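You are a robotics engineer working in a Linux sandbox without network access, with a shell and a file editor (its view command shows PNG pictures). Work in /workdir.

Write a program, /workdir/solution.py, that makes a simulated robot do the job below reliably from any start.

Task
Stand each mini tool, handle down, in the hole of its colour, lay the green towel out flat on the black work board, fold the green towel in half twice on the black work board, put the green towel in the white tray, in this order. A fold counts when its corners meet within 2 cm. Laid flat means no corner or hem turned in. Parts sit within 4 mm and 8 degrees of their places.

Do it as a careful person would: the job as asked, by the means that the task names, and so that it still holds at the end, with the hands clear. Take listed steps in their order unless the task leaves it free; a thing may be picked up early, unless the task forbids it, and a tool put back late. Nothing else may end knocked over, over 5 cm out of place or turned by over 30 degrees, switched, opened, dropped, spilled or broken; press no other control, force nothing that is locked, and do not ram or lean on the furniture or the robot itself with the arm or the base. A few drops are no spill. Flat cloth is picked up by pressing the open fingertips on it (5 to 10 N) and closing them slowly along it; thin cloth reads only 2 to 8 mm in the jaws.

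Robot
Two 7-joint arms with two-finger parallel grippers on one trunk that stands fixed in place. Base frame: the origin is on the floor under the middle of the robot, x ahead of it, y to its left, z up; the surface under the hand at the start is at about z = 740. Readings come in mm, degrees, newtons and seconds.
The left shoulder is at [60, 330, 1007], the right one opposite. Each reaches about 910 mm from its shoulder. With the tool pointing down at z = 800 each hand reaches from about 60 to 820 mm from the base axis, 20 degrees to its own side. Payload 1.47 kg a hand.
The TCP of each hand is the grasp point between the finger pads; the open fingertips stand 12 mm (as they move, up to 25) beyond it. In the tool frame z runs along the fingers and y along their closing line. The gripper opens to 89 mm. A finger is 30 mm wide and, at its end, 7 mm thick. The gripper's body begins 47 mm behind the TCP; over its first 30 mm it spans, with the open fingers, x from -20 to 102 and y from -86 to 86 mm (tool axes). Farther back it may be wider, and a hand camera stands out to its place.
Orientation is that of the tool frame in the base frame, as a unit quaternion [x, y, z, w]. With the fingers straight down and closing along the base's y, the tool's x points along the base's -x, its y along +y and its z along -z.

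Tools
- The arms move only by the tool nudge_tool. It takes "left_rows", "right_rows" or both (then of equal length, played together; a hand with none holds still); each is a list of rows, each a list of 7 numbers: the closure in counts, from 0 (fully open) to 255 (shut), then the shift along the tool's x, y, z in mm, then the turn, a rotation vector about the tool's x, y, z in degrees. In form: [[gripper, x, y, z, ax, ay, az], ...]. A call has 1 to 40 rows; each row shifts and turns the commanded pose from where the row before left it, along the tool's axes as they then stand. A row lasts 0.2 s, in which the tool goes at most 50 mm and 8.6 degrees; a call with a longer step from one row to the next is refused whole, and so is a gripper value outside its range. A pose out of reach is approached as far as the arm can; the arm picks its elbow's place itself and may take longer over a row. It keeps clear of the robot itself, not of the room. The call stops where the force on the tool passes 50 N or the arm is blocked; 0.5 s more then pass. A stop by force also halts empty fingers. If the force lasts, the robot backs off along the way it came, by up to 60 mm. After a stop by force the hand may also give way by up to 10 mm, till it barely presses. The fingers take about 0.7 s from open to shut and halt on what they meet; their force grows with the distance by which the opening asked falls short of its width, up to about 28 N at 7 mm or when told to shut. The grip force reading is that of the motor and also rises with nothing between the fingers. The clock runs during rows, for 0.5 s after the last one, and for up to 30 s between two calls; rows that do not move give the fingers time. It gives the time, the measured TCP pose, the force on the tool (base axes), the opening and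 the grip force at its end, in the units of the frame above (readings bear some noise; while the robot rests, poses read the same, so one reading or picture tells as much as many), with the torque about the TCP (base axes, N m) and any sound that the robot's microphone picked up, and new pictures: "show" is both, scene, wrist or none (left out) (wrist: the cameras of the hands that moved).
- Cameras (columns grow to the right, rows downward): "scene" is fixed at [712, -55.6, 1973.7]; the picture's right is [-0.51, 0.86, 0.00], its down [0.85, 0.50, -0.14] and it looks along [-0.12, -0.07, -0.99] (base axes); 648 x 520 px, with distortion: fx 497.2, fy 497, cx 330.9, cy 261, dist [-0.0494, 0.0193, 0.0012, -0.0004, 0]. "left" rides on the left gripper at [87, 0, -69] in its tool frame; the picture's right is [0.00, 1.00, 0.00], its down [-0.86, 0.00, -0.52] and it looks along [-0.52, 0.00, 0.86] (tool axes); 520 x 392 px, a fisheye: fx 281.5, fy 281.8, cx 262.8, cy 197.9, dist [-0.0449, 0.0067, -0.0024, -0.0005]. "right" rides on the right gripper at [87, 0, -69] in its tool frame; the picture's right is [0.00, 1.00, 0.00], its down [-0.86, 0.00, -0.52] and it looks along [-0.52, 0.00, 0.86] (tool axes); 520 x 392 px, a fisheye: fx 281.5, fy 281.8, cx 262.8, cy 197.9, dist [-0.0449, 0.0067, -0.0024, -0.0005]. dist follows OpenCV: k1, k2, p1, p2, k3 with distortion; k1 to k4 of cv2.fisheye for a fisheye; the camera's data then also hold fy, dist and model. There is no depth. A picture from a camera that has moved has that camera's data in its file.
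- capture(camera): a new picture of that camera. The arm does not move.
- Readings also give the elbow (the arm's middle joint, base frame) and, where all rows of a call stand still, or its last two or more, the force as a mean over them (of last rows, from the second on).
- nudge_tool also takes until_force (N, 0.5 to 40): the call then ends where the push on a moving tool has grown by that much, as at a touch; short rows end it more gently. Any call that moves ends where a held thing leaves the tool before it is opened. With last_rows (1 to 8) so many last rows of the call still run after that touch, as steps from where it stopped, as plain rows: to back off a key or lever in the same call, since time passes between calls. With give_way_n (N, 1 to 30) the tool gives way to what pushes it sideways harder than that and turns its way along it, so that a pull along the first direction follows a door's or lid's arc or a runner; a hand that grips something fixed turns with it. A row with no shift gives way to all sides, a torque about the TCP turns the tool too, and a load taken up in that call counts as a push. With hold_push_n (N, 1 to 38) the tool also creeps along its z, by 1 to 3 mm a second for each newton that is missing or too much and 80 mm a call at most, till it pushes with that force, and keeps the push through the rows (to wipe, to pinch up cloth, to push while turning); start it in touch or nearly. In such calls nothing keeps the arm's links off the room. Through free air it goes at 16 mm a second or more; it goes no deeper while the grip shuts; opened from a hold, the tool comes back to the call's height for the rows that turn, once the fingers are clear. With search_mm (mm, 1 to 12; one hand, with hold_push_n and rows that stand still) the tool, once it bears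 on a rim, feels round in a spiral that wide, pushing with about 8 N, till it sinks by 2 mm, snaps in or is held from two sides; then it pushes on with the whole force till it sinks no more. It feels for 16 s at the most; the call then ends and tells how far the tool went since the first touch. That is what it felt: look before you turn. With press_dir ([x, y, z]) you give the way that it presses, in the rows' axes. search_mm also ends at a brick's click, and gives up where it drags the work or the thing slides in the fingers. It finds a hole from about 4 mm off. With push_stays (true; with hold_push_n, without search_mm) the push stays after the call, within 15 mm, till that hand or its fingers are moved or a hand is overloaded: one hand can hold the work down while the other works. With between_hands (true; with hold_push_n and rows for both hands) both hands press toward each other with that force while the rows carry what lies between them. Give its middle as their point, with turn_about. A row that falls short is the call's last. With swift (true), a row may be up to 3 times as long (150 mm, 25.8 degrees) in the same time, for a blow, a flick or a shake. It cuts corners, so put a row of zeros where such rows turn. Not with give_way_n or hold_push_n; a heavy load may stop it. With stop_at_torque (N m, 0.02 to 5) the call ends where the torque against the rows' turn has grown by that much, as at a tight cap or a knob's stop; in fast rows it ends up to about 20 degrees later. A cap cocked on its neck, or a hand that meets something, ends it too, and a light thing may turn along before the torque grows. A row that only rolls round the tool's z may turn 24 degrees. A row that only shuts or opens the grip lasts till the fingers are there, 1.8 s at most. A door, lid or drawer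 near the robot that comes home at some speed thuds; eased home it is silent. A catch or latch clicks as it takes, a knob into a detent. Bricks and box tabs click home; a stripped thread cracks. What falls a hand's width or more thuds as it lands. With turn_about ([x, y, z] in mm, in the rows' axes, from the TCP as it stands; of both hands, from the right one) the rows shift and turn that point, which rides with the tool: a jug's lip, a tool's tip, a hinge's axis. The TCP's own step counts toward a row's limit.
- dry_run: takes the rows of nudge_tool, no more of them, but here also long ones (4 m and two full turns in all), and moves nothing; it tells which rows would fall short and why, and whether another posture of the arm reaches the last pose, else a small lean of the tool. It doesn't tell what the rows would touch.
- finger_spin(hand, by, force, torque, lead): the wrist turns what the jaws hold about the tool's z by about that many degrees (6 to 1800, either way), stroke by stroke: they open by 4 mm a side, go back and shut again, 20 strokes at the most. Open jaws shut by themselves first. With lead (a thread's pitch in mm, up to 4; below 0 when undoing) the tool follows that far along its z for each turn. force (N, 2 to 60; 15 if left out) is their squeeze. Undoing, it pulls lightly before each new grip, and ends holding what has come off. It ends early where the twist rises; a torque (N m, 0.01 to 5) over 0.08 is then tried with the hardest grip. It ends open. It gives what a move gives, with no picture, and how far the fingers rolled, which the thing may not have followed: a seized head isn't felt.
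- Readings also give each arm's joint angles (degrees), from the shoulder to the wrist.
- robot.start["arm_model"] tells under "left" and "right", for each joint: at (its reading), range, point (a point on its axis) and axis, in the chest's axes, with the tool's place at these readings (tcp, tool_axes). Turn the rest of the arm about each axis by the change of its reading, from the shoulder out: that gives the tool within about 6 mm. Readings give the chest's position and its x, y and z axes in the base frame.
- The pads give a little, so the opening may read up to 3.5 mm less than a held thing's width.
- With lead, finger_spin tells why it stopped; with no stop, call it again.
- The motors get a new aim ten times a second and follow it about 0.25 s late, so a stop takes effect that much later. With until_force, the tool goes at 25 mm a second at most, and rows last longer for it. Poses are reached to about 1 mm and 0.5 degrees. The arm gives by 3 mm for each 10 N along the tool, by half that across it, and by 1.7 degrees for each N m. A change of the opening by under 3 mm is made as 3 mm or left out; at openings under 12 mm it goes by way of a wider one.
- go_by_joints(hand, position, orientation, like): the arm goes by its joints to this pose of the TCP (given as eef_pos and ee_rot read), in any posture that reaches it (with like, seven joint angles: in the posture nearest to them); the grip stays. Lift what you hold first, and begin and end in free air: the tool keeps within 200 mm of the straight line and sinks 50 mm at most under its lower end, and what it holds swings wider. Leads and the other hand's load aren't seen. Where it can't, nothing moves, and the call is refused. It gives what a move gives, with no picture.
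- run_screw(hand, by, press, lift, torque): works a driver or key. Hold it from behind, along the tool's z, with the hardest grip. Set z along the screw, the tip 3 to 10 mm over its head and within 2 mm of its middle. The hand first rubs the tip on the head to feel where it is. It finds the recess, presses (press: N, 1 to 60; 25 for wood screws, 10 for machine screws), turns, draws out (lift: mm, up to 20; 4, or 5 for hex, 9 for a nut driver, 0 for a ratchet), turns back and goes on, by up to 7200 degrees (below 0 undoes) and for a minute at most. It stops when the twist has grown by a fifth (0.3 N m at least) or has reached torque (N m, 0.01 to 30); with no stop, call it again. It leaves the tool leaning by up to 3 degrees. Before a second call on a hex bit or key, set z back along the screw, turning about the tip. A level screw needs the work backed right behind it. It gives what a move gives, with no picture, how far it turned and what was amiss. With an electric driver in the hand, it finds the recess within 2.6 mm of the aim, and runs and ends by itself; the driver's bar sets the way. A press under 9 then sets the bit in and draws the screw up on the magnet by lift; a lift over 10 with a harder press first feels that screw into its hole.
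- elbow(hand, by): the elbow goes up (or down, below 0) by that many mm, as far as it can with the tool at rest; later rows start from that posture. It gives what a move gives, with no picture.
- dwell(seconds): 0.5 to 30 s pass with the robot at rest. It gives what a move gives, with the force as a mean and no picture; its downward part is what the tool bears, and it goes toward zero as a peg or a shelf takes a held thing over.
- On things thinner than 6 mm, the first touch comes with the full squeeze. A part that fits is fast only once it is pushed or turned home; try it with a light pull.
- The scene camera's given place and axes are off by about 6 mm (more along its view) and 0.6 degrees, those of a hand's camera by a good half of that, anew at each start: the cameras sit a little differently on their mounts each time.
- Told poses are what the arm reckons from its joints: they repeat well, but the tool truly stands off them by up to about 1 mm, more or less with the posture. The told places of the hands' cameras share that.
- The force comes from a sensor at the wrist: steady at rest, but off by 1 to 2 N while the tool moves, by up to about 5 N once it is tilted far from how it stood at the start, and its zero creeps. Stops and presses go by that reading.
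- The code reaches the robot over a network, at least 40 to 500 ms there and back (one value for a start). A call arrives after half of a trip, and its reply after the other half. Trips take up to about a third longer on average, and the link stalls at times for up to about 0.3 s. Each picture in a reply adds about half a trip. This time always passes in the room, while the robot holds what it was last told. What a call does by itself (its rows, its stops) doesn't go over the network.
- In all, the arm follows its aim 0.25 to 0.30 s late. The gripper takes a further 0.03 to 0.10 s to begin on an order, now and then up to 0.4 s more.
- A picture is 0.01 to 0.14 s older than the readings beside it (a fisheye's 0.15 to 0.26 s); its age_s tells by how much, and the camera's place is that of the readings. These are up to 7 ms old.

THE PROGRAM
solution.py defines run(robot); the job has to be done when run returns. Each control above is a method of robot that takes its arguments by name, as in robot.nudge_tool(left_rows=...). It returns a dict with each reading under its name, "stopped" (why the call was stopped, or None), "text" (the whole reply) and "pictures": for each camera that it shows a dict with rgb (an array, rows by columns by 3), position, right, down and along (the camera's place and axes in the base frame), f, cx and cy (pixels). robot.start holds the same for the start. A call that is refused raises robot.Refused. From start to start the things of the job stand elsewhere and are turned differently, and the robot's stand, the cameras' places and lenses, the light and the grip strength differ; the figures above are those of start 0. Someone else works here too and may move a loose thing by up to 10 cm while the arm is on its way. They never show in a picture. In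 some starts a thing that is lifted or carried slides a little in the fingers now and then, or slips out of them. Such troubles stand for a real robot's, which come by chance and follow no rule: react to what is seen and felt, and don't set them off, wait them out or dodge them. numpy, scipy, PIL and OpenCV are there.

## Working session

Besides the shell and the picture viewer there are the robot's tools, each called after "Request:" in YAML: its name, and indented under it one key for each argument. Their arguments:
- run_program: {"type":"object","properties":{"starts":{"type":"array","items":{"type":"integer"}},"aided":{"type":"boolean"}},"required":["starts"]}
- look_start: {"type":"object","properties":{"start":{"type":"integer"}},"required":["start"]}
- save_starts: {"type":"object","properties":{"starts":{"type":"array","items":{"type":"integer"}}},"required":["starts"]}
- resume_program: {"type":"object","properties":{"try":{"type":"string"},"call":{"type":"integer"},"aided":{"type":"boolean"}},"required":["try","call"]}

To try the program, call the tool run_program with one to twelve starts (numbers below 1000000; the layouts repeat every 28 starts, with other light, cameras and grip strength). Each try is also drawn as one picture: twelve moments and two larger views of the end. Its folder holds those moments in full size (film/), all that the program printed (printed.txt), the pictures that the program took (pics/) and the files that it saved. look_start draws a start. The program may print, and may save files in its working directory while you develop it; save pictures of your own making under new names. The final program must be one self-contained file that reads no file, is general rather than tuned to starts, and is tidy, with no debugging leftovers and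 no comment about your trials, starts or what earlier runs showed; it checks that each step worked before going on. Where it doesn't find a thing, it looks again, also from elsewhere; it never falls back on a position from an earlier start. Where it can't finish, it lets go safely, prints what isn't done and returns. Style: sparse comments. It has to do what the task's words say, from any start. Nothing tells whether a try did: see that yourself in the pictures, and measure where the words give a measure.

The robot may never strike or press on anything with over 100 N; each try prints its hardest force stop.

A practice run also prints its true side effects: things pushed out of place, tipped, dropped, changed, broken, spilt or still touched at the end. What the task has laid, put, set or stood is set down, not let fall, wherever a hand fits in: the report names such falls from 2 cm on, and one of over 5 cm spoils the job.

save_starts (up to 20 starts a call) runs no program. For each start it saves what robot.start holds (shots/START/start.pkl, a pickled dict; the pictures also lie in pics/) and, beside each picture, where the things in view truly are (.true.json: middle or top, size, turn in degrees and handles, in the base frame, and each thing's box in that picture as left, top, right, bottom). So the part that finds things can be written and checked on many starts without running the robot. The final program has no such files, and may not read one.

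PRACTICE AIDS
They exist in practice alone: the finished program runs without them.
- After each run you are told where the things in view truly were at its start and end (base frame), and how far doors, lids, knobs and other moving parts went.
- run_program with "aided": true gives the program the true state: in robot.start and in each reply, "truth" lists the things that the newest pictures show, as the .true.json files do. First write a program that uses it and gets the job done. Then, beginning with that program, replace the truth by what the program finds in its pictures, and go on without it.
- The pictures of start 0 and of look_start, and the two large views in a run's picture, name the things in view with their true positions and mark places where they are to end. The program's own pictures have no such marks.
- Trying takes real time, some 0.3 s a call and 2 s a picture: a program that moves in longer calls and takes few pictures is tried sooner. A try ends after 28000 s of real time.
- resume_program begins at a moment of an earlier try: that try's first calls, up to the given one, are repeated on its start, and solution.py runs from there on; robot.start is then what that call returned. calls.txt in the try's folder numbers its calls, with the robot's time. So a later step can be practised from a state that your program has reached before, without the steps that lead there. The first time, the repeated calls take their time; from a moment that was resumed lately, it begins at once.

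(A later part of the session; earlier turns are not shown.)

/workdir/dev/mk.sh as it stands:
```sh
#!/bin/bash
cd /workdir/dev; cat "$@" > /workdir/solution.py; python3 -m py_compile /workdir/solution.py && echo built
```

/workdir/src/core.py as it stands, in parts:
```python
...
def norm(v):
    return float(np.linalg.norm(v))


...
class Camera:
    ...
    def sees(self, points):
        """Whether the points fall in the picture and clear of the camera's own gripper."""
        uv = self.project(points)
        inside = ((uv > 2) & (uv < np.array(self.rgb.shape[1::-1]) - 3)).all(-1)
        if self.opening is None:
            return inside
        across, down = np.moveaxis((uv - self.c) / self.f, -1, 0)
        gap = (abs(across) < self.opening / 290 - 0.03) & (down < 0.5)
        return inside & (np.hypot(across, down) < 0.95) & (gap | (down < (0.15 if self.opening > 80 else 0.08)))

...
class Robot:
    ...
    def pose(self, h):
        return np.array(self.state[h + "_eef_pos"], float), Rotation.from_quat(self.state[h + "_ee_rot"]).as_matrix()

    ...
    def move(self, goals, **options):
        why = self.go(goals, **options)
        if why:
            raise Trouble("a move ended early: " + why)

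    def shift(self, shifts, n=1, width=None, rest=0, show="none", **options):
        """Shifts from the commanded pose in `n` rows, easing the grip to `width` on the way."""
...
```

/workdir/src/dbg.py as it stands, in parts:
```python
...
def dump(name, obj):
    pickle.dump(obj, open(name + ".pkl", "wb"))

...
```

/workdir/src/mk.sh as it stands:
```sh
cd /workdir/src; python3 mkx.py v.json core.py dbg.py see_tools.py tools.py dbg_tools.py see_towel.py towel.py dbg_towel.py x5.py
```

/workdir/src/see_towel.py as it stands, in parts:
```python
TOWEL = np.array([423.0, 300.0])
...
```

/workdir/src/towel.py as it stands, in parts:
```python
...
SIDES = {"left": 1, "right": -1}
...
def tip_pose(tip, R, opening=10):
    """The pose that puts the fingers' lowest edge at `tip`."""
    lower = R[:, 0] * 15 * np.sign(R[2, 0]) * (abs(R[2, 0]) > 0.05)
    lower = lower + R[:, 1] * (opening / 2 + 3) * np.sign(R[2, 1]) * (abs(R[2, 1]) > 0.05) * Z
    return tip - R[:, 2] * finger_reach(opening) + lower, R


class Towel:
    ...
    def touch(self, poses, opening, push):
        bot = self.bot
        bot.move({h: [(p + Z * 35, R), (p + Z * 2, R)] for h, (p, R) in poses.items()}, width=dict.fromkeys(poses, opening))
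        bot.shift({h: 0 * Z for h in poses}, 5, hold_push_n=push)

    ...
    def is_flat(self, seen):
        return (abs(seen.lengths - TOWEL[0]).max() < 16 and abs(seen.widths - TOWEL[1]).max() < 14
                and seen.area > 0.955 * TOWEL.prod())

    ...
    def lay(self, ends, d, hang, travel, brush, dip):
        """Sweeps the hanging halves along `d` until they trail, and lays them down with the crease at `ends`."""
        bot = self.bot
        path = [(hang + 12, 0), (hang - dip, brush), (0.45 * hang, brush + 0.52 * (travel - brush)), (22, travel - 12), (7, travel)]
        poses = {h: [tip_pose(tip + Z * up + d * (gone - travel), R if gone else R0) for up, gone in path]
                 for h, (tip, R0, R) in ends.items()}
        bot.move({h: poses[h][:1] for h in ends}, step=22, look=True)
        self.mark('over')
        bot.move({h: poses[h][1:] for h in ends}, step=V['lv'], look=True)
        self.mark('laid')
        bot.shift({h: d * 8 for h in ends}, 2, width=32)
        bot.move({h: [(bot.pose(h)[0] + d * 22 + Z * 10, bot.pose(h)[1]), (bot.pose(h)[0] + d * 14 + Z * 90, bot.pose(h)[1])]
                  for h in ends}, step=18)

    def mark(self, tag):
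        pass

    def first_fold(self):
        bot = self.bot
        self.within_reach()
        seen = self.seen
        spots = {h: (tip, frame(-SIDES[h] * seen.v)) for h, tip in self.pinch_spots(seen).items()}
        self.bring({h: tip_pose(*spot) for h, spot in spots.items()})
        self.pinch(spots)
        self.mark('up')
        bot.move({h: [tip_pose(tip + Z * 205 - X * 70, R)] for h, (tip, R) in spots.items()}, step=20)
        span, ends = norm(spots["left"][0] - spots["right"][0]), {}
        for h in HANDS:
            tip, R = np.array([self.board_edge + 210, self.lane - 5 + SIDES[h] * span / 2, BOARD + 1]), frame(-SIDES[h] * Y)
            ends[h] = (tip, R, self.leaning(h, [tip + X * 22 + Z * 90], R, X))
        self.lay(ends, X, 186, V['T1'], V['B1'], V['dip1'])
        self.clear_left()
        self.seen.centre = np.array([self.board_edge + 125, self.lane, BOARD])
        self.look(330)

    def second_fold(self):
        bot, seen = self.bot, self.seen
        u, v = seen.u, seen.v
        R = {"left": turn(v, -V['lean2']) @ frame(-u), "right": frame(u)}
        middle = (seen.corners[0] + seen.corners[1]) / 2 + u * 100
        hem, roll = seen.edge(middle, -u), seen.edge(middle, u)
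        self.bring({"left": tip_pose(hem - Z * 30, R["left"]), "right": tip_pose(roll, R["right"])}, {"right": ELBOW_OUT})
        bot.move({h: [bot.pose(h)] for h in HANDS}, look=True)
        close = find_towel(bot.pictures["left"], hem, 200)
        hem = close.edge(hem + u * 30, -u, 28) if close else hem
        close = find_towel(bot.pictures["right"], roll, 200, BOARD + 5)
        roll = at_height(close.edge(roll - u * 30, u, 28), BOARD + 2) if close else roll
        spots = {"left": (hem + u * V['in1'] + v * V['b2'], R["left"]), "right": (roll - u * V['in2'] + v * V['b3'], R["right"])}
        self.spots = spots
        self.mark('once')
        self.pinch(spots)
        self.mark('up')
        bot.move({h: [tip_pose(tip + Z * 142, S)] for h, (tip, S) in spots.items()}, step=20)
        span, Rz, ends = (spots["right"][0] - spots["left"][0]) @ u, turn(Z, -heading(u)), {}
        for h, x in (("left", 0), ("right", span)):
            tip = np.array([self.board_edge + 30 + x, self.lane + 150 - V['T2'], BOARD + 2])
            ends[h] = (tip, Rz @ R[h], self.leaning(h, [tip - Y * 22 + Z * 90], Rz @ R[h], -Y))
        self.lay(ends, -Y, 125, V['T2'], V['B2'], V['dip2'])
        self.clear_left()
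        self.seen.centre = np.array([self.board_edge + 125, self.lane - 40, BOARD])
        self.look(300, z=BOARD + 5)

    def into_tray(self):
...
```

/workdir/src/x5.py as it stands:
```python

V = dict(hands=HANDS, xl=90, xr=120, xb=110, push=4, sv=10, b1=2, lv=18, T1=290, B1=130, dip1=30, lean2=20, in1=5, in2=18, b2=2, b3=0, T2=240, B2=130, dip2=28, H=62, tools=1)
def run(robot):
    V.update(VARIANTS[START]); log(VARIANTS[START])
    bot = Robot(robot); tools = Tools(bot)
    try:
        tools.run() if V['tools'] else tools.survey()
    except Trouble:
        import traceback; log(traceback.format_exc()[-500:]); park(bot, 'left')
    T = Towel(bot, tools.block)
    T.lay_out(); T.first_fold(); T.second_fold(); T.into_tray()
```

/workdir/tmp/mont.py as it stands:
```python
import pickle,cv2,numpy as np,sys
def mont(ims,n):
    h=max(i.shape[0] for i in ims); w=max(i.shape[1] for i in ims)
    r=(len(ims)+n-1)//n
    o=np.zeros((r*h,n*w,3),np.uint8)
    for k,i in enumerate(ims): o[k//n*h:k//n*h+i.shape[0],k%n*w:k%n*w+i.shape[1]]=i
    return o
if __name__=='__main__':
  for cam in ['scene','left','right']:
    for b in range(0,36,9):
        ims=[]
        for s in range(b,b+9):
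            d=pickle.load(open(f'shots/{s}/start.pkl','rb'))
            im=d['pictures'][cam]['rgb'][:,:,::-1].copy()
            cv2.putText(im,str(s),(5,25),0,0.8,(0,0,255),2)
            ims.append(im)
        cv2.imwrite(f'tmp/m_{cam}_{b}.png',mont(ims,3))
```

```bash
cd /workdir/src; cat see_tools.py tools.py dbg_tools.py
```

```text
BOARD = 749.0
BLOCK_TOP, BLOCK_HALF = BOARD + 40, np.array([134.0, 38.0])
HOLES = np.array([[-112 + 32 * k, 16 if k % 2 else -16, 0] for k in range(8)], float)
HOLE_DEPTH, RING_RADIUS = 32, 14.5
HANDLE_LENGTH, HANDLE_RADIUS = 80, 7


def tint(rgb):
    rgb = np.asarray(rgb, np.float32) + 2
    return rgb / rgb.sum(-1, keepdims=True)


def tint_gap(rgb, colour, pale):
    """Distance in tint to `colour`, which sheen may bleach and shade may deepen."""
    seen, wanted = tint(rgb) - 1 / 3, tint(colour) - 1 / 3
    strength = np.clip(seen @ wanted / (wanted @ wanted + 1e-9), pale, 1.6)
    return np.linalg.norm(seen - strength[..., None] * wanted, axis=-1)


def peaks(score, size, count):
    rows, cols = np.nonzero(score == cv2.dilate(score, np.ones((size, size), np.uint8)))
    order = np.argsort(-score[rows, cols])[:count]
    return np.column_stack([cols, rows])[order]


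def trace_ring(cam, centre):
    """The ring's exact centre, the share of its rim that is seen, and its colour."""
    angles, radii = np.arange(36) * math.pi / 18, np.arange(11, 18.1, 0.25)
    out = np.column_stack([np.cos(angles), np.sin(angles), 0 * angles])
    for _ in range(3):
        rays = cam.sample(centre + out[:, None] * radii[:, None]).astype(np.float32)
        edge = np.linalg.norm(np.gradient(cv2.GaussianBlur(rays, (7, 1), 0), axis=1), axis=-1)
        miss = radii[edge.argmax(1)] - RING_RADIUS
        shift = np.zeros(3)
        for tolerance in (3, 1.5, 1):
            good = (abs(miss - out @ shift) < tolerance) & (edge.max(1) > 1)
            shift = np.linalg.solve(out[good].T @ out[good] + 0.2 * np.eye(3), out[good].T @ miss[good])
        centre = centre + shift
    return centre, good.mean(), np.median(rays[good, 3], axis=0) if good.any() else np.zeros(3)


def find_rings(cam, around, half):
    grid = Grid(at_height(around, BLOCK_TOP), half, half, 1.5)
    image = np.sqrt(cam.sample(grid.points).astype(np.float32))
    gx, gy = cv2.Sobel(image, -1, 1, 0), cv2.Sobel(image, -1, 0, 1)
    xx, yy, xy = (gx * gx).sum(-1), (gy * gy).sum(-1), (gx * gy).sum(-1)
    y, x = np.mgrid[-12:13, -12:13] * grid.step
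    r, angle = np.hypot(x, y), np.arctan2(y, x)
    rims = np.exp(-(r - RING_RADIUS) ** 2 / 2) + np.exp(-(r - 8.5) ** 2 / 2)
    score = (cv2.filter2D((xx - yy) / (xx + yy + 20), -1, rims * np.cos(2 * angle))
             + cv2.filter2D(2 * xy / (xx + yy + 20), -1, rims * np.sin(2 * angle)))
    rings = [trace_ring(cam, grid.point(cell)) for cell in peaks(score, 13, 16)]
    return [(centre, colour) for centre, share, colour in rings if share > 0.6]


def fit_pose(model, seen):
    a, b = model - model.mean(0), seen - seen.mean(0)
    R = turn(Z, math.degrees(math.atan2(np.cross(a, b)[:, 2].sum(), (a * b).sum())))
    return seen.mean(0) - R @ model.mean(0), R


class Block:
    def __init__(self, centre, R, rings):
        self.centre, self.R, self.rings = centre, R, rings
        self.holes = centre + HOLES @ R.T

    def clearance(self, point):
        return float((abs((point - self.centre) @ self.R)[:2] - BLOCK_HALF).max())


def find_block(cam, around, half, colours=None):
    """The block that fits most rings; with `colours`, only rings of the hole's colour count."""
    rings = find_rings(cam, around, half)
    if len(rings) < 3:
        return None
    centres = np.array([centre for centre, _ in rings])
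    fits = np.ones((8, len(rings)), bool)
    if colours is not None:
        gaps = np.array([tint_gap([colour for _, colour in rings], c, 0.4) for c in colours])
        fits = gaps < gaps.min(0) + 0.03
    best = {}
    for i, j in itertools.combinations(range(len(rings)), 2):
        apart = norm(centres[i] - centres[j])
        for k, m in itertools.permutations(range(8), 2):
            if fits[k, i] and fits[m, j] and abs(norm(HOLES[k] - HOLES[m]) - apart) < 2 + apart / 30:
                centre, R = fit_pose(HOLES[[k, m]], centres[[i, j]])
                if colours is not None or R[0, 0] > 0:
                    near = np.linalg.norm((centre + HOLES @ R.T)[:, None] - centres, axis=-1) < 5
                    best = max(best, dict(zip(*np.nonzero(near & fits))), key=len)
    if len(best) < (7 if colours is None else 3):
        return None
    return Block(*fit_pose(HOLES[list(best)], centres[list(best.values())]), {k: rings[i] for k, i in best.items()})


def calibrate(views):
    """Mount errors that make all (hand, camera, block) views agree, and the block they then show."""
    marks = [(HANDS.index(h), cam, HOLES[list(block.rings)], cam.project([c for c, _ in block.rings.values()]))
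             for h, cam, block in views]
    spread = np.tile([3, 3, 3, 0.4, 0.4, 0.4], 2)

    def misses(x):
        centre, R = x[12:15], turn(Z, x[15])
        seen = [cam.corrected(x[6 * k:6 * k + 6]).on_level(pixels, centre[2]) - centre - holes @ R.T
                for k, cam, holes, pixels in marks]
        return np.r_[np.concatenate(seen)[:, :2].ravel(), x[:12] / spread, centre[2] - BLOCK_TOP]

    first = views[0][2]
    x = least_squares(misses, np.r_[np.zeros(12), first.centre, heading(first.R[:, 0])], loss="soft_l1").x
    return dict(zip(HANDS, (x[:6], x[6:12]))), Block(at_height(x[12:14], BLOCK_TOP), turn(Z, x[15]), first.rings)


def handle_likeness(image, colours, k):
    gaps = np.array([tint_gap(image, c, 0.95) for c in colours])
    light = image.astype(np.float32).max(-1)
    least = 0.5 if np.ptp(tint(colours[k])) < 0.1 else 0.25
    bright = np.clip((light / colours[k].max() - least) / 0.1 + 0.5, 0, 1)
    return (bright * np.clip(2 - gaps[k] / 0.04, 0, 1) * (gaps[k] < gaps.min(0) + 0.01)).astype(np.float32)


def find_handle(cam, colours, k, around, half, z=BOARD + HANDLE_RADIUS):
    """Middle of the lying handle of colour `k` and its direction toward the tool's head, or None."""
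    grid = Grid(at_height(around, z), half, half, 2)
    like, seen = handle_likeness(cam.sample(grid.points), colours, k), cam.sees(grid.points)
    like, unknown = like * seen, np.maximum(like, ~seen)
    y, x = np.mgrid[-25:26, -25:26] * grid.step
    best = (0, None, None)
    for angle in np.radians(np.arange(0, 180, 7.5)):
        along, across = abs(y * math.cos(angle) + x * math.sin(angle)), abs(x * math.cos(angle) - y * math.sin(angle))
        bar, beside = (along < 40) & (across < 5.5), (along < 40) & (abs(across - 13) < 3)
        beyond = (abs(along - 47) < 3) & (across < 5.5)
        scores = (cv2.filter2D(like, -1, bar / bar.sum() - 0.4 * beyond / beyond.sum())
                  - cv2.filter2D(unknown, -1, 1.5 * beside / beside.sum()))
        _, score, _, cell = cv2.minMaxLoc(scores)
        if score > best[0]:
            best = (score, grid.point(cell), grid.u * math.cos(angle) + grid.v * math.sin(angle))
    score, middle, axis = best
    if score < 0.45:
        return None
    for _ in range(3):
        patch = Grid(middle, 70, 11, 1, axis)
        like = handle_likeness(cam.sample(patch.points), colours, k)
        full = np.clip(like.sum(1) / 12, 1e-3, 1)
        first = int(np.convolve(full, np.ones(HANDLE_LENGTH + 6), "valid").argmax())
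        rows = np.arange(first, first + HANDLE_LENGTH + 6)
        sides = (like[rows] @ np.arange(23)) / (like[rows].sum(1) + 1e-6)
        centre = np.average(rows, weights=full[rows])
        slope, offset = np.polyfit(rows - centre, sides, 1, w=full[rows])
        middle, axis = patch.point([offset, centre]), unit(patch.u + slope * patch.v)
    if full[rows].sum() < 0.75 * HANDLE_LENGTH:
        return None
    points = Grid(middle, 66, 19, 1, axis).points
    image = np.sqrt(cam.sample(points).astype(np.float32))
    left, right = image[:, :3].mean(1, keepdims=True), image[:, -3:].mean(1, keepdims=True)
    neck = (np.minimum(abs(image - left).sum(-1), abs(image - right).sum(-1)) * cam.sees(points))[:, 13:-13].max(1)
    return middle, axis if np.median(neck[-21:]) > np.median(neck[:21]) else -axis


GRIP_AT = 62  # from the handle's end
TOOL_OPENING = 30


def park(bot, h):
    side = 1 if h == "left" else -1
    p, R = bot.pose(h)
    if p[2] < 940:
        bot.go({h: [(at_height(p, 950), R)]})
    bot.fly(h, (np.array([400.0, 380 * side, 1020]), frame(-Y * side)), width=FULL_OPEN)


class Tools:
    """Stands the tools in the block with the left hand."""

    def __init__(self, bot):
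        self.bot, self.block, self.colours = bot, None, None
        self.lying, self.standing, self.drift = {}, set(), np.zeros(3)

    def view(self, target, height, side=-Y, hand="left"):
        return self.bot.fly(hand, self.bot.viewpoint(hand, target, height, side), width=FULL_OPEN)

    def survey(self):
        """Finds the block and its colours, and sets both hand cameras right by its rings."""
        bot = self.bot
        for x, y in ((600, 100), (600, 280), (600, -100), (480, 100), (720, 100)):
            block = find_block(self.view(np.array([x, y, BOARD]), 380), [x, y], 330)
            if block:
                break
        else:
            raise Trouble("the tool block is not in sight")
        views, centre = [], block.centre
        cam = self.view(centre + Y * 45, 270)
        block = find_block(cam, centre, 260)
        if not block or len(block.rings) < 8:
            raise Trouble("not all holes are in sight")
        self.colours = np.array([block.rings[k][1] for k in range(8)])
        overview = cam

        def add(hand, cam):
            seen = find_block(cam, block.centre, 260, self.colours)
            if seen and norm(seen.centre - block.centre) > 18:
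                raise Trouble("the block has been moved")
            if seen:
                views.append((hand, cam, seen))

        add("left", cam)
        add("left", self.view(block.centre, 230, X))
        add("left", bot.fly("left", (block.centre + [-30, 150, 130], frame(Z, [0.2, -1, -0.25]))))
        park(bot, "left")
        for side in (Y, X):
            add("right", self.view(block.centre - Y * 40, 260, side, "right"))
        park(bot, "right")
        bot.mount_error.update(calibrate(views)[0])
        self.block = calibrate(views)[1]
        overview = overview.corrected(bot.mount_error["left"])
        self.lying = {k: find_handle(overview, self.colours, k, self.block.centre + Y * 100, 280) for k in range(8)}

    def track_block(self, cam):
        """Follows the block if it has been moved; False if the picture doesn't show it."""
        seen = find_block(cam, self.block.centre, 260, self.colours)
        if seen and max(norm(ring - self.block.holes[k]) for k, (ring, _) in seen.rings.items()) > 4:
            self.block, self.drift = seen, np.zeros(3)
        return seen is not None

    def search(self, k):
        for dx, dy, side in ((0, 110, -Y), (-120, 200, -Y), (0, -90, -Y), (130, 150, X), (-180, 0, X), (0, 0, Y)):
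            target = at_height(self.block.centre + [dx, dy, 0], BOARD)
            cam = self.view(target, 340, side)
            self.track_block(cam)
            found = find_handle(cam, self.colours, k, target, 340)
            if found:
                return found
        raise Trouble("a tool is not in sight")

    def grasp_pose(self, middle, axis):
        """Fingertips down beside the handle, leaning about it as little as the reach allows."""
        spot = middle + axis * (GRIP_AT - HANDLE_LENGTH / 2)
        outward = np.sign(np.cross(axis, -Z) @ (spot - self.bot.arms["left"].shoulder))
        for lean in range(0, 26, 2):
            R = turn(axis, lean * outward) @ frame(axis, axis * -0.05 - Z)
            lowest = (TOOL_OPENING / 2 + 5) * math.sin(math.radians(lean)) + 0.8
            p = spot - R[:, 2] * (finger_reach(TOOL_OPENING) + (HANDLE_RADIUS - lowest) / R[2, 2])
            if self.bot.posture("left", (p + Z * 80, R)) is not None:
                return p, R
        raise Trouble("a tool is out of reach")

    def hover(self, pose):
        """Brings the hand over a lying tool, clear of those that stand, and looks."""
        bot, (p, R) = self.bot, pose
        goal = (p + Z * 80 - flat(R[:, 0]) * 22, R)
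        trace, miss = bot.arms["left"].follow(bot.joints("left"), [goal])
        beside = [self.side() @ (point - self.block.centre) > 62 for point in
                  (goal[0], goal[0] + R @ CAMERA, bot.pose("left")[0])]
        if miss > 1 or abs(trace[-1] - bot.posture("left", goal)).max() > 50 or not all(beside):
            here, S = bot.pose("left")
            if here[2] < 940:
                bot.go({"left": [(at_height(here, 950), S)]})
            high = at_height(goal[0], CRUISE)
            while bot.posture("left", (high, R)) is None and high[0] > 300:
                high = high - X * 25
            bot.fly("left", (high, R))
            bot.move({"left": [(at_height(goal[0], 900), R)]})
        bot.move({"left": [goal]}, width={"left": TOOL_OPENING}, look=True)
        return bot.pictures["left"]

    def side(self):
        """Across the block, toward the left arm's side."""
        across = self.block.R[:, 1]
        return across * np.sign(across @ (self.bot.arms["left"].shoulder - self.block.centre + Y * 600))

    def pick(self, k):
        """Grips tool `k`; returns its handle's end and its axis in the hand's frame, and the grasp pose."""
        bot = self.bot
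        for _ in range(4):
            expected = self.lying[k] or self.search(k)
            cam = self.hover(self.grasp_pose(*expected))
            self.lying[k] = found = find_handle(cam, self.colours, k, expected[0], 150)
            if found and norm(found[0] - expected[0]) < 15 and abs(found[1] @ expected[1]) > 0.96:
                break
        else:
            raise Trouble("a tool can't be made out")
        middle, axis = found[0], found[1] * np.sign(found[1] @ expected[1])
        p, R = self.grasp_pose(middle, axis)
        bot.move({"left": [(p + Z * 50, R), (p + Z * 20, R)]}, step=30)
        down = R.T @ -Z
        rows = [bot.row(TOOL_OPENING, down * step) for step in (5, 5, 4, 2, *[1.2] * 7, -0.7)]
        bot.play({"left": rows + [bot.row(14), bot.row(0), bot.row(0)]}, until_force=2.5, last_rows=4)
        bot.asked["left"] = 0
        q, S = bot.pose("left")
        if not 12 < bot.width("left") < 17 or abs(q[2] - p[2]) > 6:
            self.let_go()
            raise Trouble("the grasp missed")
        grip = Z * (middle[2] - q[2]) / S[2, 2]
        along = unit(S.T @ axis * [1, 0, 1])
        return grip - along * ((q + S @ grip - middle) @ axis + HANDLE_LENGTH / 2), along, (q, S)

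    def let_go(self):
        self.bot.shift({"left": Z}, 2, width=TOOL_OPENING, rest=2)
        self.bot.shift({"left": Z * 70}, 3)

    def upright(self, k, end, along, height, back=0):
        """The pose that holds the tool upright, its end `height` over its hole."""
        toward = turn(Z, 10) @ -self.side()
        R = frame(Z, toward) @ np.array([along, Y, np.cross(along, Y)])
        return self.block.holes[k] + self.drift + Z * height + self.side() * back - R @ end, R

    def stand(self, k):
        bot = self.bot
        end, along, (p, R) = self.pick(k)
        self.lying[k] = None
        sight = self.upright(k, end, along, 40, 110)
        bot.move({"left": [(p + Z * 25, R), (at_height(p, sight[0][2]), blend((p, R), sight, 2)[0][1]), sight]},
                 step=35, look=True)
        self.track_block(bot.pictures["left"])
        bot.move({"left": [self.upright(k, end, along, 35, 10), self.upright(k, end, along, 12)]}, step=30)

        def tip():
            q, S = bot.pose("left")
            return q + S @ end

        bot.shift({"left": -Z * (12 + HOLE_DEPTH + 6)}, 20, until_force=4)
        if BLOCK_TOP - tip()[2] < HOLE_DEPTH - 6:
            bot.play({"left": [bot.row(0)] * 3}, hold_push_n=6, search_mm=8,
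                     press_dir=[float(c) for c in bot.pose("left")[1].T @ -Z])
            if BLOCK_TOP - tip()[2] < HOLE_DEPTH / 2:
                bot.move({"left": [self.upright(k, end, along, 40), sight, (p + Z * 60, R), (p + Z * 12, R)]}, step=30)
                bot.shift({"left": -Z * 13}, 7, until_force=3)
                self.let_go()
                raise Trouble("a tool didn't go into its hole")
            self.drift = flat(tip() - self.block.holes[k]) * 0.7
        bot.shift({"left": Z}, 2, width=26, rest=2)
        q, S = bot.pose("left")
        away = -flat(S[:, 2])
        bot.move({"left": [(q + away * 45 + Z * 3, S), (q + away * 105 + Z * 45, S)]}, step=28, look=True)
        if not self.stands(bot.pictures["left"], k):
            raise Trouble("a tool isn't in its hole")
        self.standing.add(k)

    def stands(self, cam, k):
        points = self.block.holes[k] + Z * np.arange(12.0, 44, 2)[:, None, None] + np.arange(-2.0, 3)[:, None] * cam.R[:, 0]
        colour = np.median(cam.sample(points).reshape(-1, 3), axis=0)
        gaps = [float(tint_gap(colour, c, 0.7)) for c in self.colours]
        return gaps[k] < min(0.08, min(gaps) + 0.02)

    def run(self):
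        attempt(self.survey, 3)
        for k in sorted(range(8), key=lambda k: (round(self.side() @ self.block.R @ HOLES[k]), -self.block.holes[k][0])):
            attempt(lambda: self.stand(k), 4)
        park(self.bot, "left")


def attempt(step, times):
    for left in reversed(range(times)):
        try:
            return step()
        except Trouble as trouble:
            if not left:
                raise
            print("Trying again:", trouble)

NAMES = ['mini ' + n for n in 'dibber spade tamper trowel pick rake lifter brush'.split()]
def tt(k):
    t = TRUTH.get(NAMES[k]); return (np.array(t['centre']), t['tilt'], t['yaw']) if t else None
wrap(Tools, 'survey', lambda s, r: log('survey t', s.bot.state['t'], s.block.centre, '%.2f' % heading(s.block.R[:, 0]), 'true', TRUTH.get('tool block', {}).get('centre'), TRUTH.get('tool block', {}).get('yaw'), 'err', s.bot.mount_error['left'], s.bot.mount_error['right'], 'missing', [k for k in range(8) if not s.lying[k]]))
def _pk(s, r, k): s.held = r; log(' pick', k, 'end', r[0], 'w', s.bot.width('left'), 'q', s.bot.joints('left').round(), 'true', tt(k))
wrap(Tools, 'pick', _pk)
def _tb(s, r, cam):
    b = find_block(cam, s.block.centre, 260, s.colours); msg = ''
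    if TRUTH and getattr(s, 'held', None) and s.bot.width('left') < 20:
        p, R = s.bot.pose('left'); t = min((TRUTH[n] for n in NAMES if n in TRUTH), key=lambda t: norm(t['centre'] - p))
        msg = 'inhand err %s tilt %s' % (np.array(t['centre']) - (p + R @ (s.held[0] + s.held[1] * t['size'][2] / 2)), t['tilt'])
    log('   track', None if b is None else ((b.centre - s.block.centre)[:2], len(b.rings)), msg)
wrap(Tools, 'track_block', _tb)
wrap(Tools, 'stand', lambda s, r, k: log('   stood', k, 'drift', s.drift[:2], 't', s.bot.state['t'], tt(k), 'real', int(time.time() - T0)))
```

```bash
cd /workdir; cat runs/016_start49/log.txt | tail -32 | cut -c1-220; echo; cat runs/016_start68/log.txt | tail -22| cut -c1-220; tail -60 runs/016_start49/calls.txt | cut -c1-140; ls runs/016_start49; cat dev/sheet.py
```

```text
 pick 3 end [-62.3   0.   22.6] w 14.4 q [-27.  18.  39. 135. -25.  34. -58.] true (array([484., 230., 756.]), 90, 0.0)
   track (array([-0.8,  0.1]), 4) inhand err [ 0.5 -0.2  0.1] tilt 2
   stood 3 drift [0. 0.] t 200.5 (array([625., 109., 827.]), 1, -80.0) real 387
 pick 1 end [-62.2   0.   22.7] w 14.4 q [ -1.  41.  13.  93. -14.  49. -72.] true (array([660., 234., 756.]), 90, 0.0)
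   track (array([0. , 0.3]), 4) inhand err [-0.2  0.9  2.7] tilt 0
   stood 1 drift [0. 0.] t 223.8 (array([560., 110., 823.]), 0, -78.0) real 443
  look t 234.2 centre [ 620.7 -151.2] yaw 8.8 [413.1 419.6] [294. 298.] area 0.986 true [[387, -34], [432, -330], [850, -270], [804, 27]] err [2.4 0.6]
  tray [ 626.7 -459.2] 0 true [625.0, -460.0, 764.0] edge 445.8432234810771
 SLIDE [52.7 11.7] turn -9 to [ 673.3 -139.5]
  look t 262.1 centre [ 663.9 -148.2] yaw 3.7 [416.7 419.9] [300.6 296.8] area 0.996 true [[443, -11], [463, -311], [883, -285], [863, 12]] err [0.9 0.6]
 SLIDE [9.4 8.7] turn -4 to [ 673.3 -139.5]
  look t 281.9 centre [ 674.4 -143.4] yaw 1.2 [419.  417.1] [300.1 297.1] area 0.995 true [[461, 4], [467, -296], [886, -291], [881, 8]] err [0.7 0.3]
  raised l p[673.3 -20.2 790.1] F[ 0.1 -1.3  0.1] w2.3 g25 | r p[ 679.8 -276.7  791. ] F[ 0.2  0.9 -0.2] w2.3 g28
  up t 297.8 true [[484, 6, 750], [490, -294, 752], [870, -289, 750], [858, 11, 750]]
  over t 304.4 true [[363, 15, 757], [357, -283, 756], [367, -286, 757], [365, 8, 759]]
  laid t 310.1 true [[466, 15, 751], [464, -285, 754], [473, -290, 750], [474, 8, 750]]
  look t 319.8 centre [ 570.8 -140.5] yaw -1.3 [212.1 213.3] [300.  306.9] area 0.509 true [[465, 15], [464, -285], [473, -290], [473, 8]] err [102.1  -2.5]
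GAP1 fold1 [8, -7] [9, -5]  real 772
  SPOT left-mid0 [3.2 1.7] left-mid3 [-5.3  7.7] right [190.5  -1.8]
  once t 329.9 true [[465, 15, 751], [464, -285, 754], [473, -290, 750], [473, 8, 750]]
  raised l p[ 475.7 -133.9  795.2] F[ 0.3  0.5 -0.3] w2.3 g28 | r p[ 658.8 -140.7  792.9] F[-0.4  0.   0. ] w2.3 g11
  up t 337.5 true [[460, -10, 751], [470, -262, 753], [484, -277, 750], [466, -15, 750]]
  over t 342.4 true [[468, 1, 766], [487, -4, 764], [636, -140, 750], [562, 6, 750]]
  laid t 347.1 true [[464, -108, 751], [469, -127, 750], [650, -171, 750], [588, -17, 750]]
  look t 361.5 centre [ 590.6 -174.3] yaw 1.4 [263.3 200.5] [148.4 139.9] area 0.338 true [[464, -109], [469, -127], [650, -171], [587, -17]] err [ 48.1 -68.3]
GAP2 fold1 [123, 92] [181, -44] fold2 [5, -18] [63, -154]
  tray [ 626.7 -459.2] 0 true [625.0, -460.0, 764.0] edge 445.8432234810771
  look t 369.7 centre [ 590.1 -173.5] yaw 1.4 [262.4 201.5] [147.4 141. ] area 0.338 true [[464, -109], [469, -127], [650, -171], [587, -17]] err [ 47.6 -67.5]
  raised l p[399.7 133.2 989.8] F[-0.4 -0.5  0. ] w31.6 g0 | r p[ 582.8 -209.9  792.4] F[-0.1  0.   0. ] w2.0 g28
  up t 381.9 true [[466, -86, 750], [470, -105, 750], [647, -159, 750], [592, -3, 750]]
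  look t 396.1 centre [ 601.9 -430.9] yaw 18.4 [212.5 184.7] [144.8 231.5] area 0.371 true [[490, -402], [499, -407], [671, -269], [625, -285]] err [ 30.7 -90.2]
GAP3 fold1 [135, 117] [172, 138] fold2 [9, -5] [46, 16] t 396.1 real 1113

 SLIDE [-120.    10.7] turn 8 to [ 600.4 -239.4]
  look t 277.9 centre [ 604.9 -243.1] yaw -0.9 [411.  409.2] [287. 299.] area 0.968 true [[393, -87], [392, -386], [809, -398], [812, -97]] err [ 3.4 -1.1]
  raised l p[ 609.1 -120.   788.6] F[ 0.3 -0.2  0. ] w2.9 g11 | r p[ 604.9 -376.5  792.2] F[0.2 0.4 0. ] w2.5 g24
  up t 296.9 true [[422, -85, 741], [415, -385, 743], [792, -398, 750], [796, -97, 750]]
  over t 303.3 true [[363, -82, 758], [358, -381, 753], [368, -387, 756], [365, -90, 760]]
  laid t 309.2 true [[472, -80, 752], [463, -380, 754], [471, -386, 750], [479, -87, 750]]
  look t 320.2 centre [ 573.1 -238.9] yaw -2.7 [210.4 212.7] [300.1 307. ] area 0.507 true [[472, -80], [463, -380], [471, -386], [479, -87]] err [101.8  -5.6]
GAP1 fold1 [7, -7] [8, -6]  real 787
  SPOT left-mid0 [2.6 1.3] left-mid3 [-4.9  7.8] right [189.1  -6.5]
  once t 332.5 true [[472, -80, 752], [463, -380, 754], [471, -386, 750], [479, -87, 750]]
  raised l p[ 480.5 -228.8  792.1] F[ 0.6 -0.3 -0.1] w2.5 g25 | r p[ 660.7 -239.7  793.7] F[-0.5 -0.4  0. ] w2.9 g24
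  up t 341.0 true [[468, -105, 752], [472, -359, 754], [478, -366, 750], [480, -98, 750]]
  over t 346.5 true [[470, -95, 764], [482, -108, 767], [578, -198, 750], [564, -93, 750]]
  laid t 351.3 true [[467, -207, 750], [478, -223, 750], [576, -251, 750], [598, -141, 750]]
  look t 364.8 centre [ 582.6 -286.1] yaw 0.9 [232.1 194. ] [147.2 153.7] area 0.296 true [[467, -215], [478, -230], [575, -255], [598, -144]] err [ 53.1 -75.1]
GAP2 fold1 [131, 71] [97, -25] fold2 [11, -15] [-23, -111]
  tray [ 624.4 -558.1] 0 true [625.0, -560.0, 764.0] edge 445.55074028051575
  look t 371.2 centre [ 581.8 -286.6] yaw 0.6 [232.1 193. ] [146.1 153.8] area 0.295 true [[467, -215], [478, -230], [575, -255], [598, -144]] err [ 52.3 -75.6]
  raised l p[401.   34.2 989.5] F[-0.4  0.   0.2] w32.4 g0 | r p[ 579.5 -321.2  792.2] F[-0.2 -0.4  0.3] w2.2 g28
  up t 383.9 true [[470, -191, 750], [480, -206, 750], [576, -237, 750], [600, -127, 750]]
  look t 398.5 centre [ 616.4 -539.1] yaw 12.0 [222.3 190.6] [146. 175.] area 0.337 true [[498, -494], [511, -495], [610, -449], [634, -382]] err [ 53.1 -84.1]
GAP3 fold1 [136, 112] [99, 46] fold2 [13, -1] [-24, -67] t 398.5 real 1128
92 254.8 s nudge_tool
93 258.6 s nudge_tool
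94 262.1 s nudge_tool
95 265.8 s nudge_tool
96 268.2 s nudge_tool
97 270.2 s nudge_tool
98 271.6 s nudge_tool
99 273.2 s nudge_tool
100 274.4 s nudge_tool
101 276.4 s nudge_tool
102 279.4 s nudge_tool
103 281.9 s nudge_tool
104 283.5 s nudge_tool
105 285.7 s nudge_tool
106 287.8 s nudge_tool
107 289.8 s nudge_tool
108 291.4 s nudge_tool
109 295.8 s nudge_tool
110 297.8 s nudge_tool
111 300.7 s nudge_tool
112 304.4 s nudge_tool
113 310.1 s nudge_tool
114 311.2 s nudge_tool
115 313.2 s nudge_tool
116 315.8 s nudge_tool
117 317.9 s nudge_tool
118 319.8 s nudge_tool
119 323.2 s go_by_joints
120 324.0 s nudge_tool
121 327.3 s nudge_tool
122 328.5 s nudge_tool
123 329.9 s nudge_tool
124 331.2 s nudge_tool
125 332.9 s nudge_tool
126 336.2 s nudge_tool
127 337.5 s nudge_tool
128 339.7 s nudge_tool
129 342.4 s nudge_tool
130 347.1 s nudge_tool
131 348.1 s nudge_tool
132 350.3 s nudge_tool
133 353.8 s nudge_tool
134 355.1 s nudge_tool
135 358.3 s go_by_joints
136 359.7 s nudge_tool
137 361.5 s nudge_tool
138 364.5 s nudge_tool
139 367.8 s nudge_tool
140 369.7 s nudge_tool
141 372.9 s nudge_tool
142 373.9 s nudge_tool
143 375.4 s nudge_tool
144 377.1 s nudge_tool
145 380.6 s nudge_tool
146 381.9 s nudge_tool
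147 387.7 s nudge_tool
148 388.7 s nudge_tool
149 390.6 s nudge_tool
150 394.2 s nudge_tool
151 396.1 s nudge_tool
calls.txt
film
film.png
log.txt
pics
printed.txt
solution.py
import sys,glob,cv2,os
sys.path.insert(0,'/workdir/tmp')
from mont import mont
run=glob.glob('/workdir/runs/'+sys.argv[1]+'*')[0]
pats=sys.argv[2].split(',') if len(sys.argv)>2 else ['*']
fs=[]
for p in pats:
    if '-' in p:
        a,b=p.split('-'); fs+=[f for f in sorted(glob.glob(run+'/pics/*.png')) if int(a)<=int(os.path.basename(f).split('_')[0])<=int(b)]
    else: fs+=sorted(glob.glob(run+'/pics/'+p+'*.png'))
ims=[]
sc=float(sys.argv[4]) if len(sys.argv)>4 else 1
for f in fs:
    im=cv2.imread(f)
    if 'scene' in f: im=cv2.resize(im,(489,392),interpolation=cv2.INTER_AREA)
    im=cv2.resize(im,None,fx=sc,fy=sc,interpolation=cv2.INTER_AREA if sc<1 else cv2.INTER_CUBIC)
    cv2.putText(im,os.path.basename(f)[:-4],(5,20),0,.6,(0,0,255),2); ims.append(im)
cv2.imwrite('/workdir/tmp/s.png',mont(ims,int(sys.argv[3]) if len(sys.argv)>3 else 3))
```

```bash
cd /workdir; ls runs/016_start52/pics | head -30 | tr '\n' ' '; cat runs/016_start52/log.txt | cut -c1-200; python3 - <<'E'
import cv2,glob,numpy as np
fs=sorted(glob.glob('runs/016_start52/pics/*right.png'))[-1:]+sorted(glob.glob('runs/016_start49/pics/*right.png'))[-6:-5]
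ims=[]
for f in fs:
    im=cv2.imread(f); im=cv2.resize(im,None,fx=1.5,fy=1.5)
    for a in np.arange(-.8,.81,.2): x=int((262.8+a*281.5)*1.5); cv2.line(im,(x,0),(x,600),(0,0,255),1); cv2.putText(im,'%.1f'%a,(x,15),0,.5,(0,0,255))
    for a in np.arange(-.6,.61,.2): y=int((197.9+a*281.5)*1.5); cv2.line(im,(0,y),(800,y),(0,0,255),1); cv2.putText(im,'%.1f'%a,(0,y),0,.5,(0,0,255))
    ims.append(im)
cv2.imwrite('tmp/s.png',np.hstack(ims))
E
```

```text
000_left.json 000_left.png 000_right.json 000_right.png 000_scene.json 000_scene.png 001_left.json 001_left.png 002_left.json 002_left.png 004_left.json 004_left.png 005_left.json 005_left.png 008_left.json 008_left.png 011_right.json 011_right.png 012_right.json 012_right.png 014_right.json 014_right.png 015_right.json 015_right.png 017_right.json 017_right.png 018_right.json 018_right.png 019_right.json 019_right.png {'tools': 0, 'hands': ['right'], 'xr': 170, 's': 50}
survey t 30.9 [640.  144.1 789. ] 0.37 true [640.0, 143.0, 769.0] 0.0 err [ 1.9  1.7 -3.3  0.2 -0.2  0. ] [-0.3 -0.3 -1.8 -0.1  0.1 -0.1] missing [3]
Traceback (most recent call last):
  File "solution.py", line 1067, in run
    try: _run(robot)
         ~~~~^^^^^^^
  File "solution.py", line 1062, in run
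    T.lay_out(); T.first_fold(); T.second_fold(); T.into_tray()
    ~~~~~~~~~^^
  File "solution.py", line 913, in lay_out
    seen = self.look()
  File "solution.py", line 345, in g
    r = f(self, *a, **k)
  File "solution.py", line 837, in look
    raise Trouble("the towel is not in sight")
<run_path>.Trouble: the towel is not in sight

PRINT CRASH
```

View /workdir/tmp/s.png

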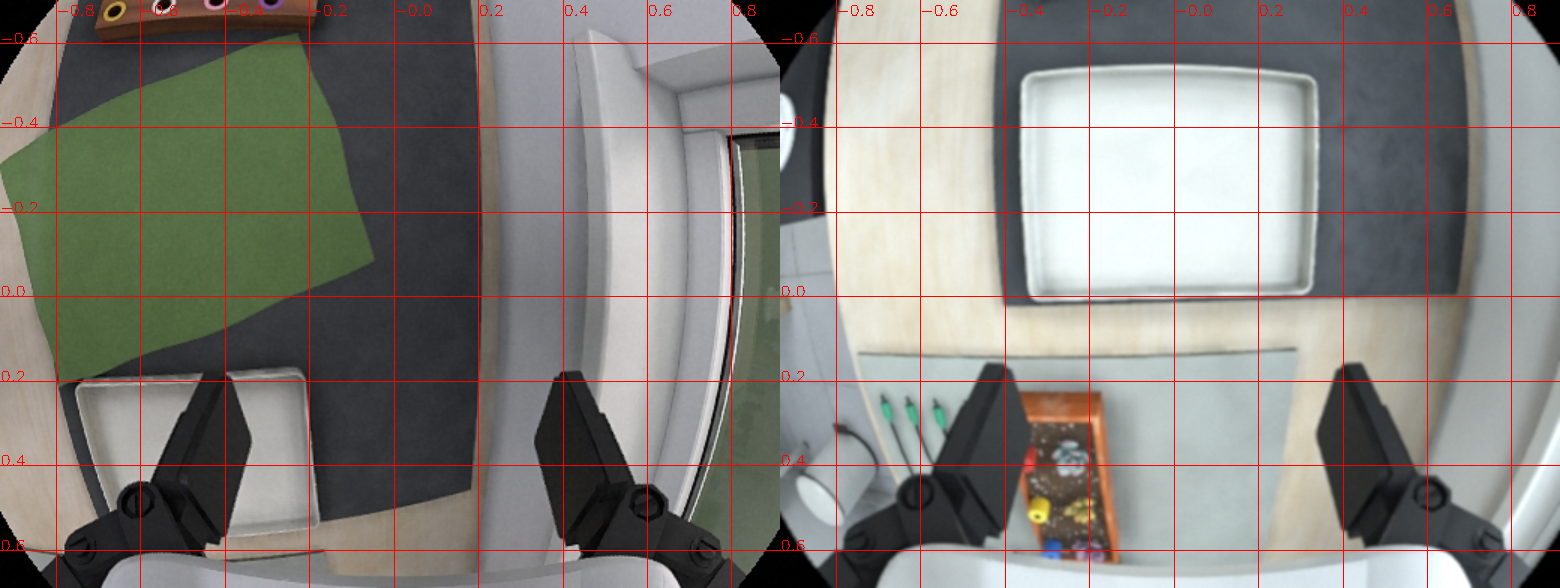

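```bash
cd /workdir/src; python3 - <<'E'
import re
s=open('core.py').read()
s=s.replace("""        return inside & (np.hypot(across, down) < 0.95) & (gap | (down < (0.15 if self.opening > 80 else 0.08)))""",
"""        tips = (0.14 if self.opening > 80 else 0.08) + np.clip(abs(across) - 0.52, 0, 0.2)
        return inside & (np.hypot(across, down) < 0.97) & (gap | (down < tips))""")
open('core.py','w').write(s)
s=open('towel.py').read()
s=s.replace("""        return (abs(seen.lengths - TOWEL[0]).max() < 16 and abs(seen.widths - TOWEL[1]).max() < 14
                and seen.area > 0.955 * TOWEL.prod())""","""        return (abs(seen.lengths - TOWEL[0]).max() < 22 and abs(seen.widths - TOWEL[1]).max() < 18
                and seen.area > 0.94 * TOWEL.prod())""")
s=s.replace("""        bot.move({h: [(bot.pose(h)[0] + d * 22 + Z * 10, bot.pose(h)[1]), (bot.pose(h)[0] + d * 14 + Z * 90, bot.pose(h)[1])]
                  for h in ends}, step=18)

""","""        bot.move({h: [(bot.pose(h)[0] + d * 22 + Z * 10, bot.pose(h)[1]), (bot.pose(h)[0] + d * 14 + Z * 60, bot.pose(h)[1])]
                  for h in ends}, step=18)

    def stroke(self, spots, shift):
        \"\"\"Draws the top layer a little way over the one under it.\"\"\"
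        bot = self.bot
        poses = {h: tip_pose(tip, R) for h, (tip, R) in spots.items()}
        bot.move({h: [(p + Z * 55, R)] for h, (p, R) in poses.items()}, width=dict.fromkeys(poses, 8), look=True)
        self.mark('before stroke')
        self.touch(poses, 8, V['sp'])
        bot.shift(dict.fromkeys(poses, shift), math.ceil(norm(shift) / 4), rest=1, hold_push_n=V['sp'])
        bot.shift(dict.fromkeys(poses, Z * 90), 3)

""")
s=s.replace("""        self.lay(ends, X, 186, V['T1'], V['B1'], V['dip1'])
""","""        self.lay(ends, X, 186, V['T1'], V['B1'], V['dip1'])
        if V['d1']:
            self.stroke({h: (tip - X * V['k1'] - Y * SIDES[h] * V['w1'] + Z * 3, R) for h, (tip, R, _) in ends.items()}, X * V['d1'] + Y * V['e1'])
""")
s=s.replace("""        self.lay(ends, -Y, 125, V['T2'], V['B2'], V['dip2'])
""","""        self.lay(ends, -Y, 125, V['T2'], V['B2'], V['dip2'])
        if V['d2']:
            tip, _, R = ends["left"]
            self.stroke({"left": (tip + Y * V['k2'] + X * V['w2'] + Z * 6, R)}, -Y * V['d2'])
""")
open('towel.py','w').write(s)
s=open('x5.py').read()
s=s.replace("H=62, tools=1)","H=62, tools=0, sp=3, d1=12, e1=0, k1=70, w1=20, d2=12, k2=70, w2=20)")
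open('x5.py','w').write(s)
json=__import__('json')
json.dump({"56":{}, "57":{"d1":18,"in1":8}, "58":{"k1":140,"d2":0}, "60":{"sp":2,"d1":14,"e1":-5}, "62":{"k1":40,"d1":14,"in1":8,"k2":45}, "80":{"hands":["right"],"xr":170,"d1":16,"k1":100,"k2":100}, "63":{"d1":15,"in1":7}, "64":{"d1":15,"in1":10,"lean2":12}},open('v.json','w'))
E
sh mk.sh
```

```text
built [56, 57, 58, 60, 62, 80, 63, 64]
```

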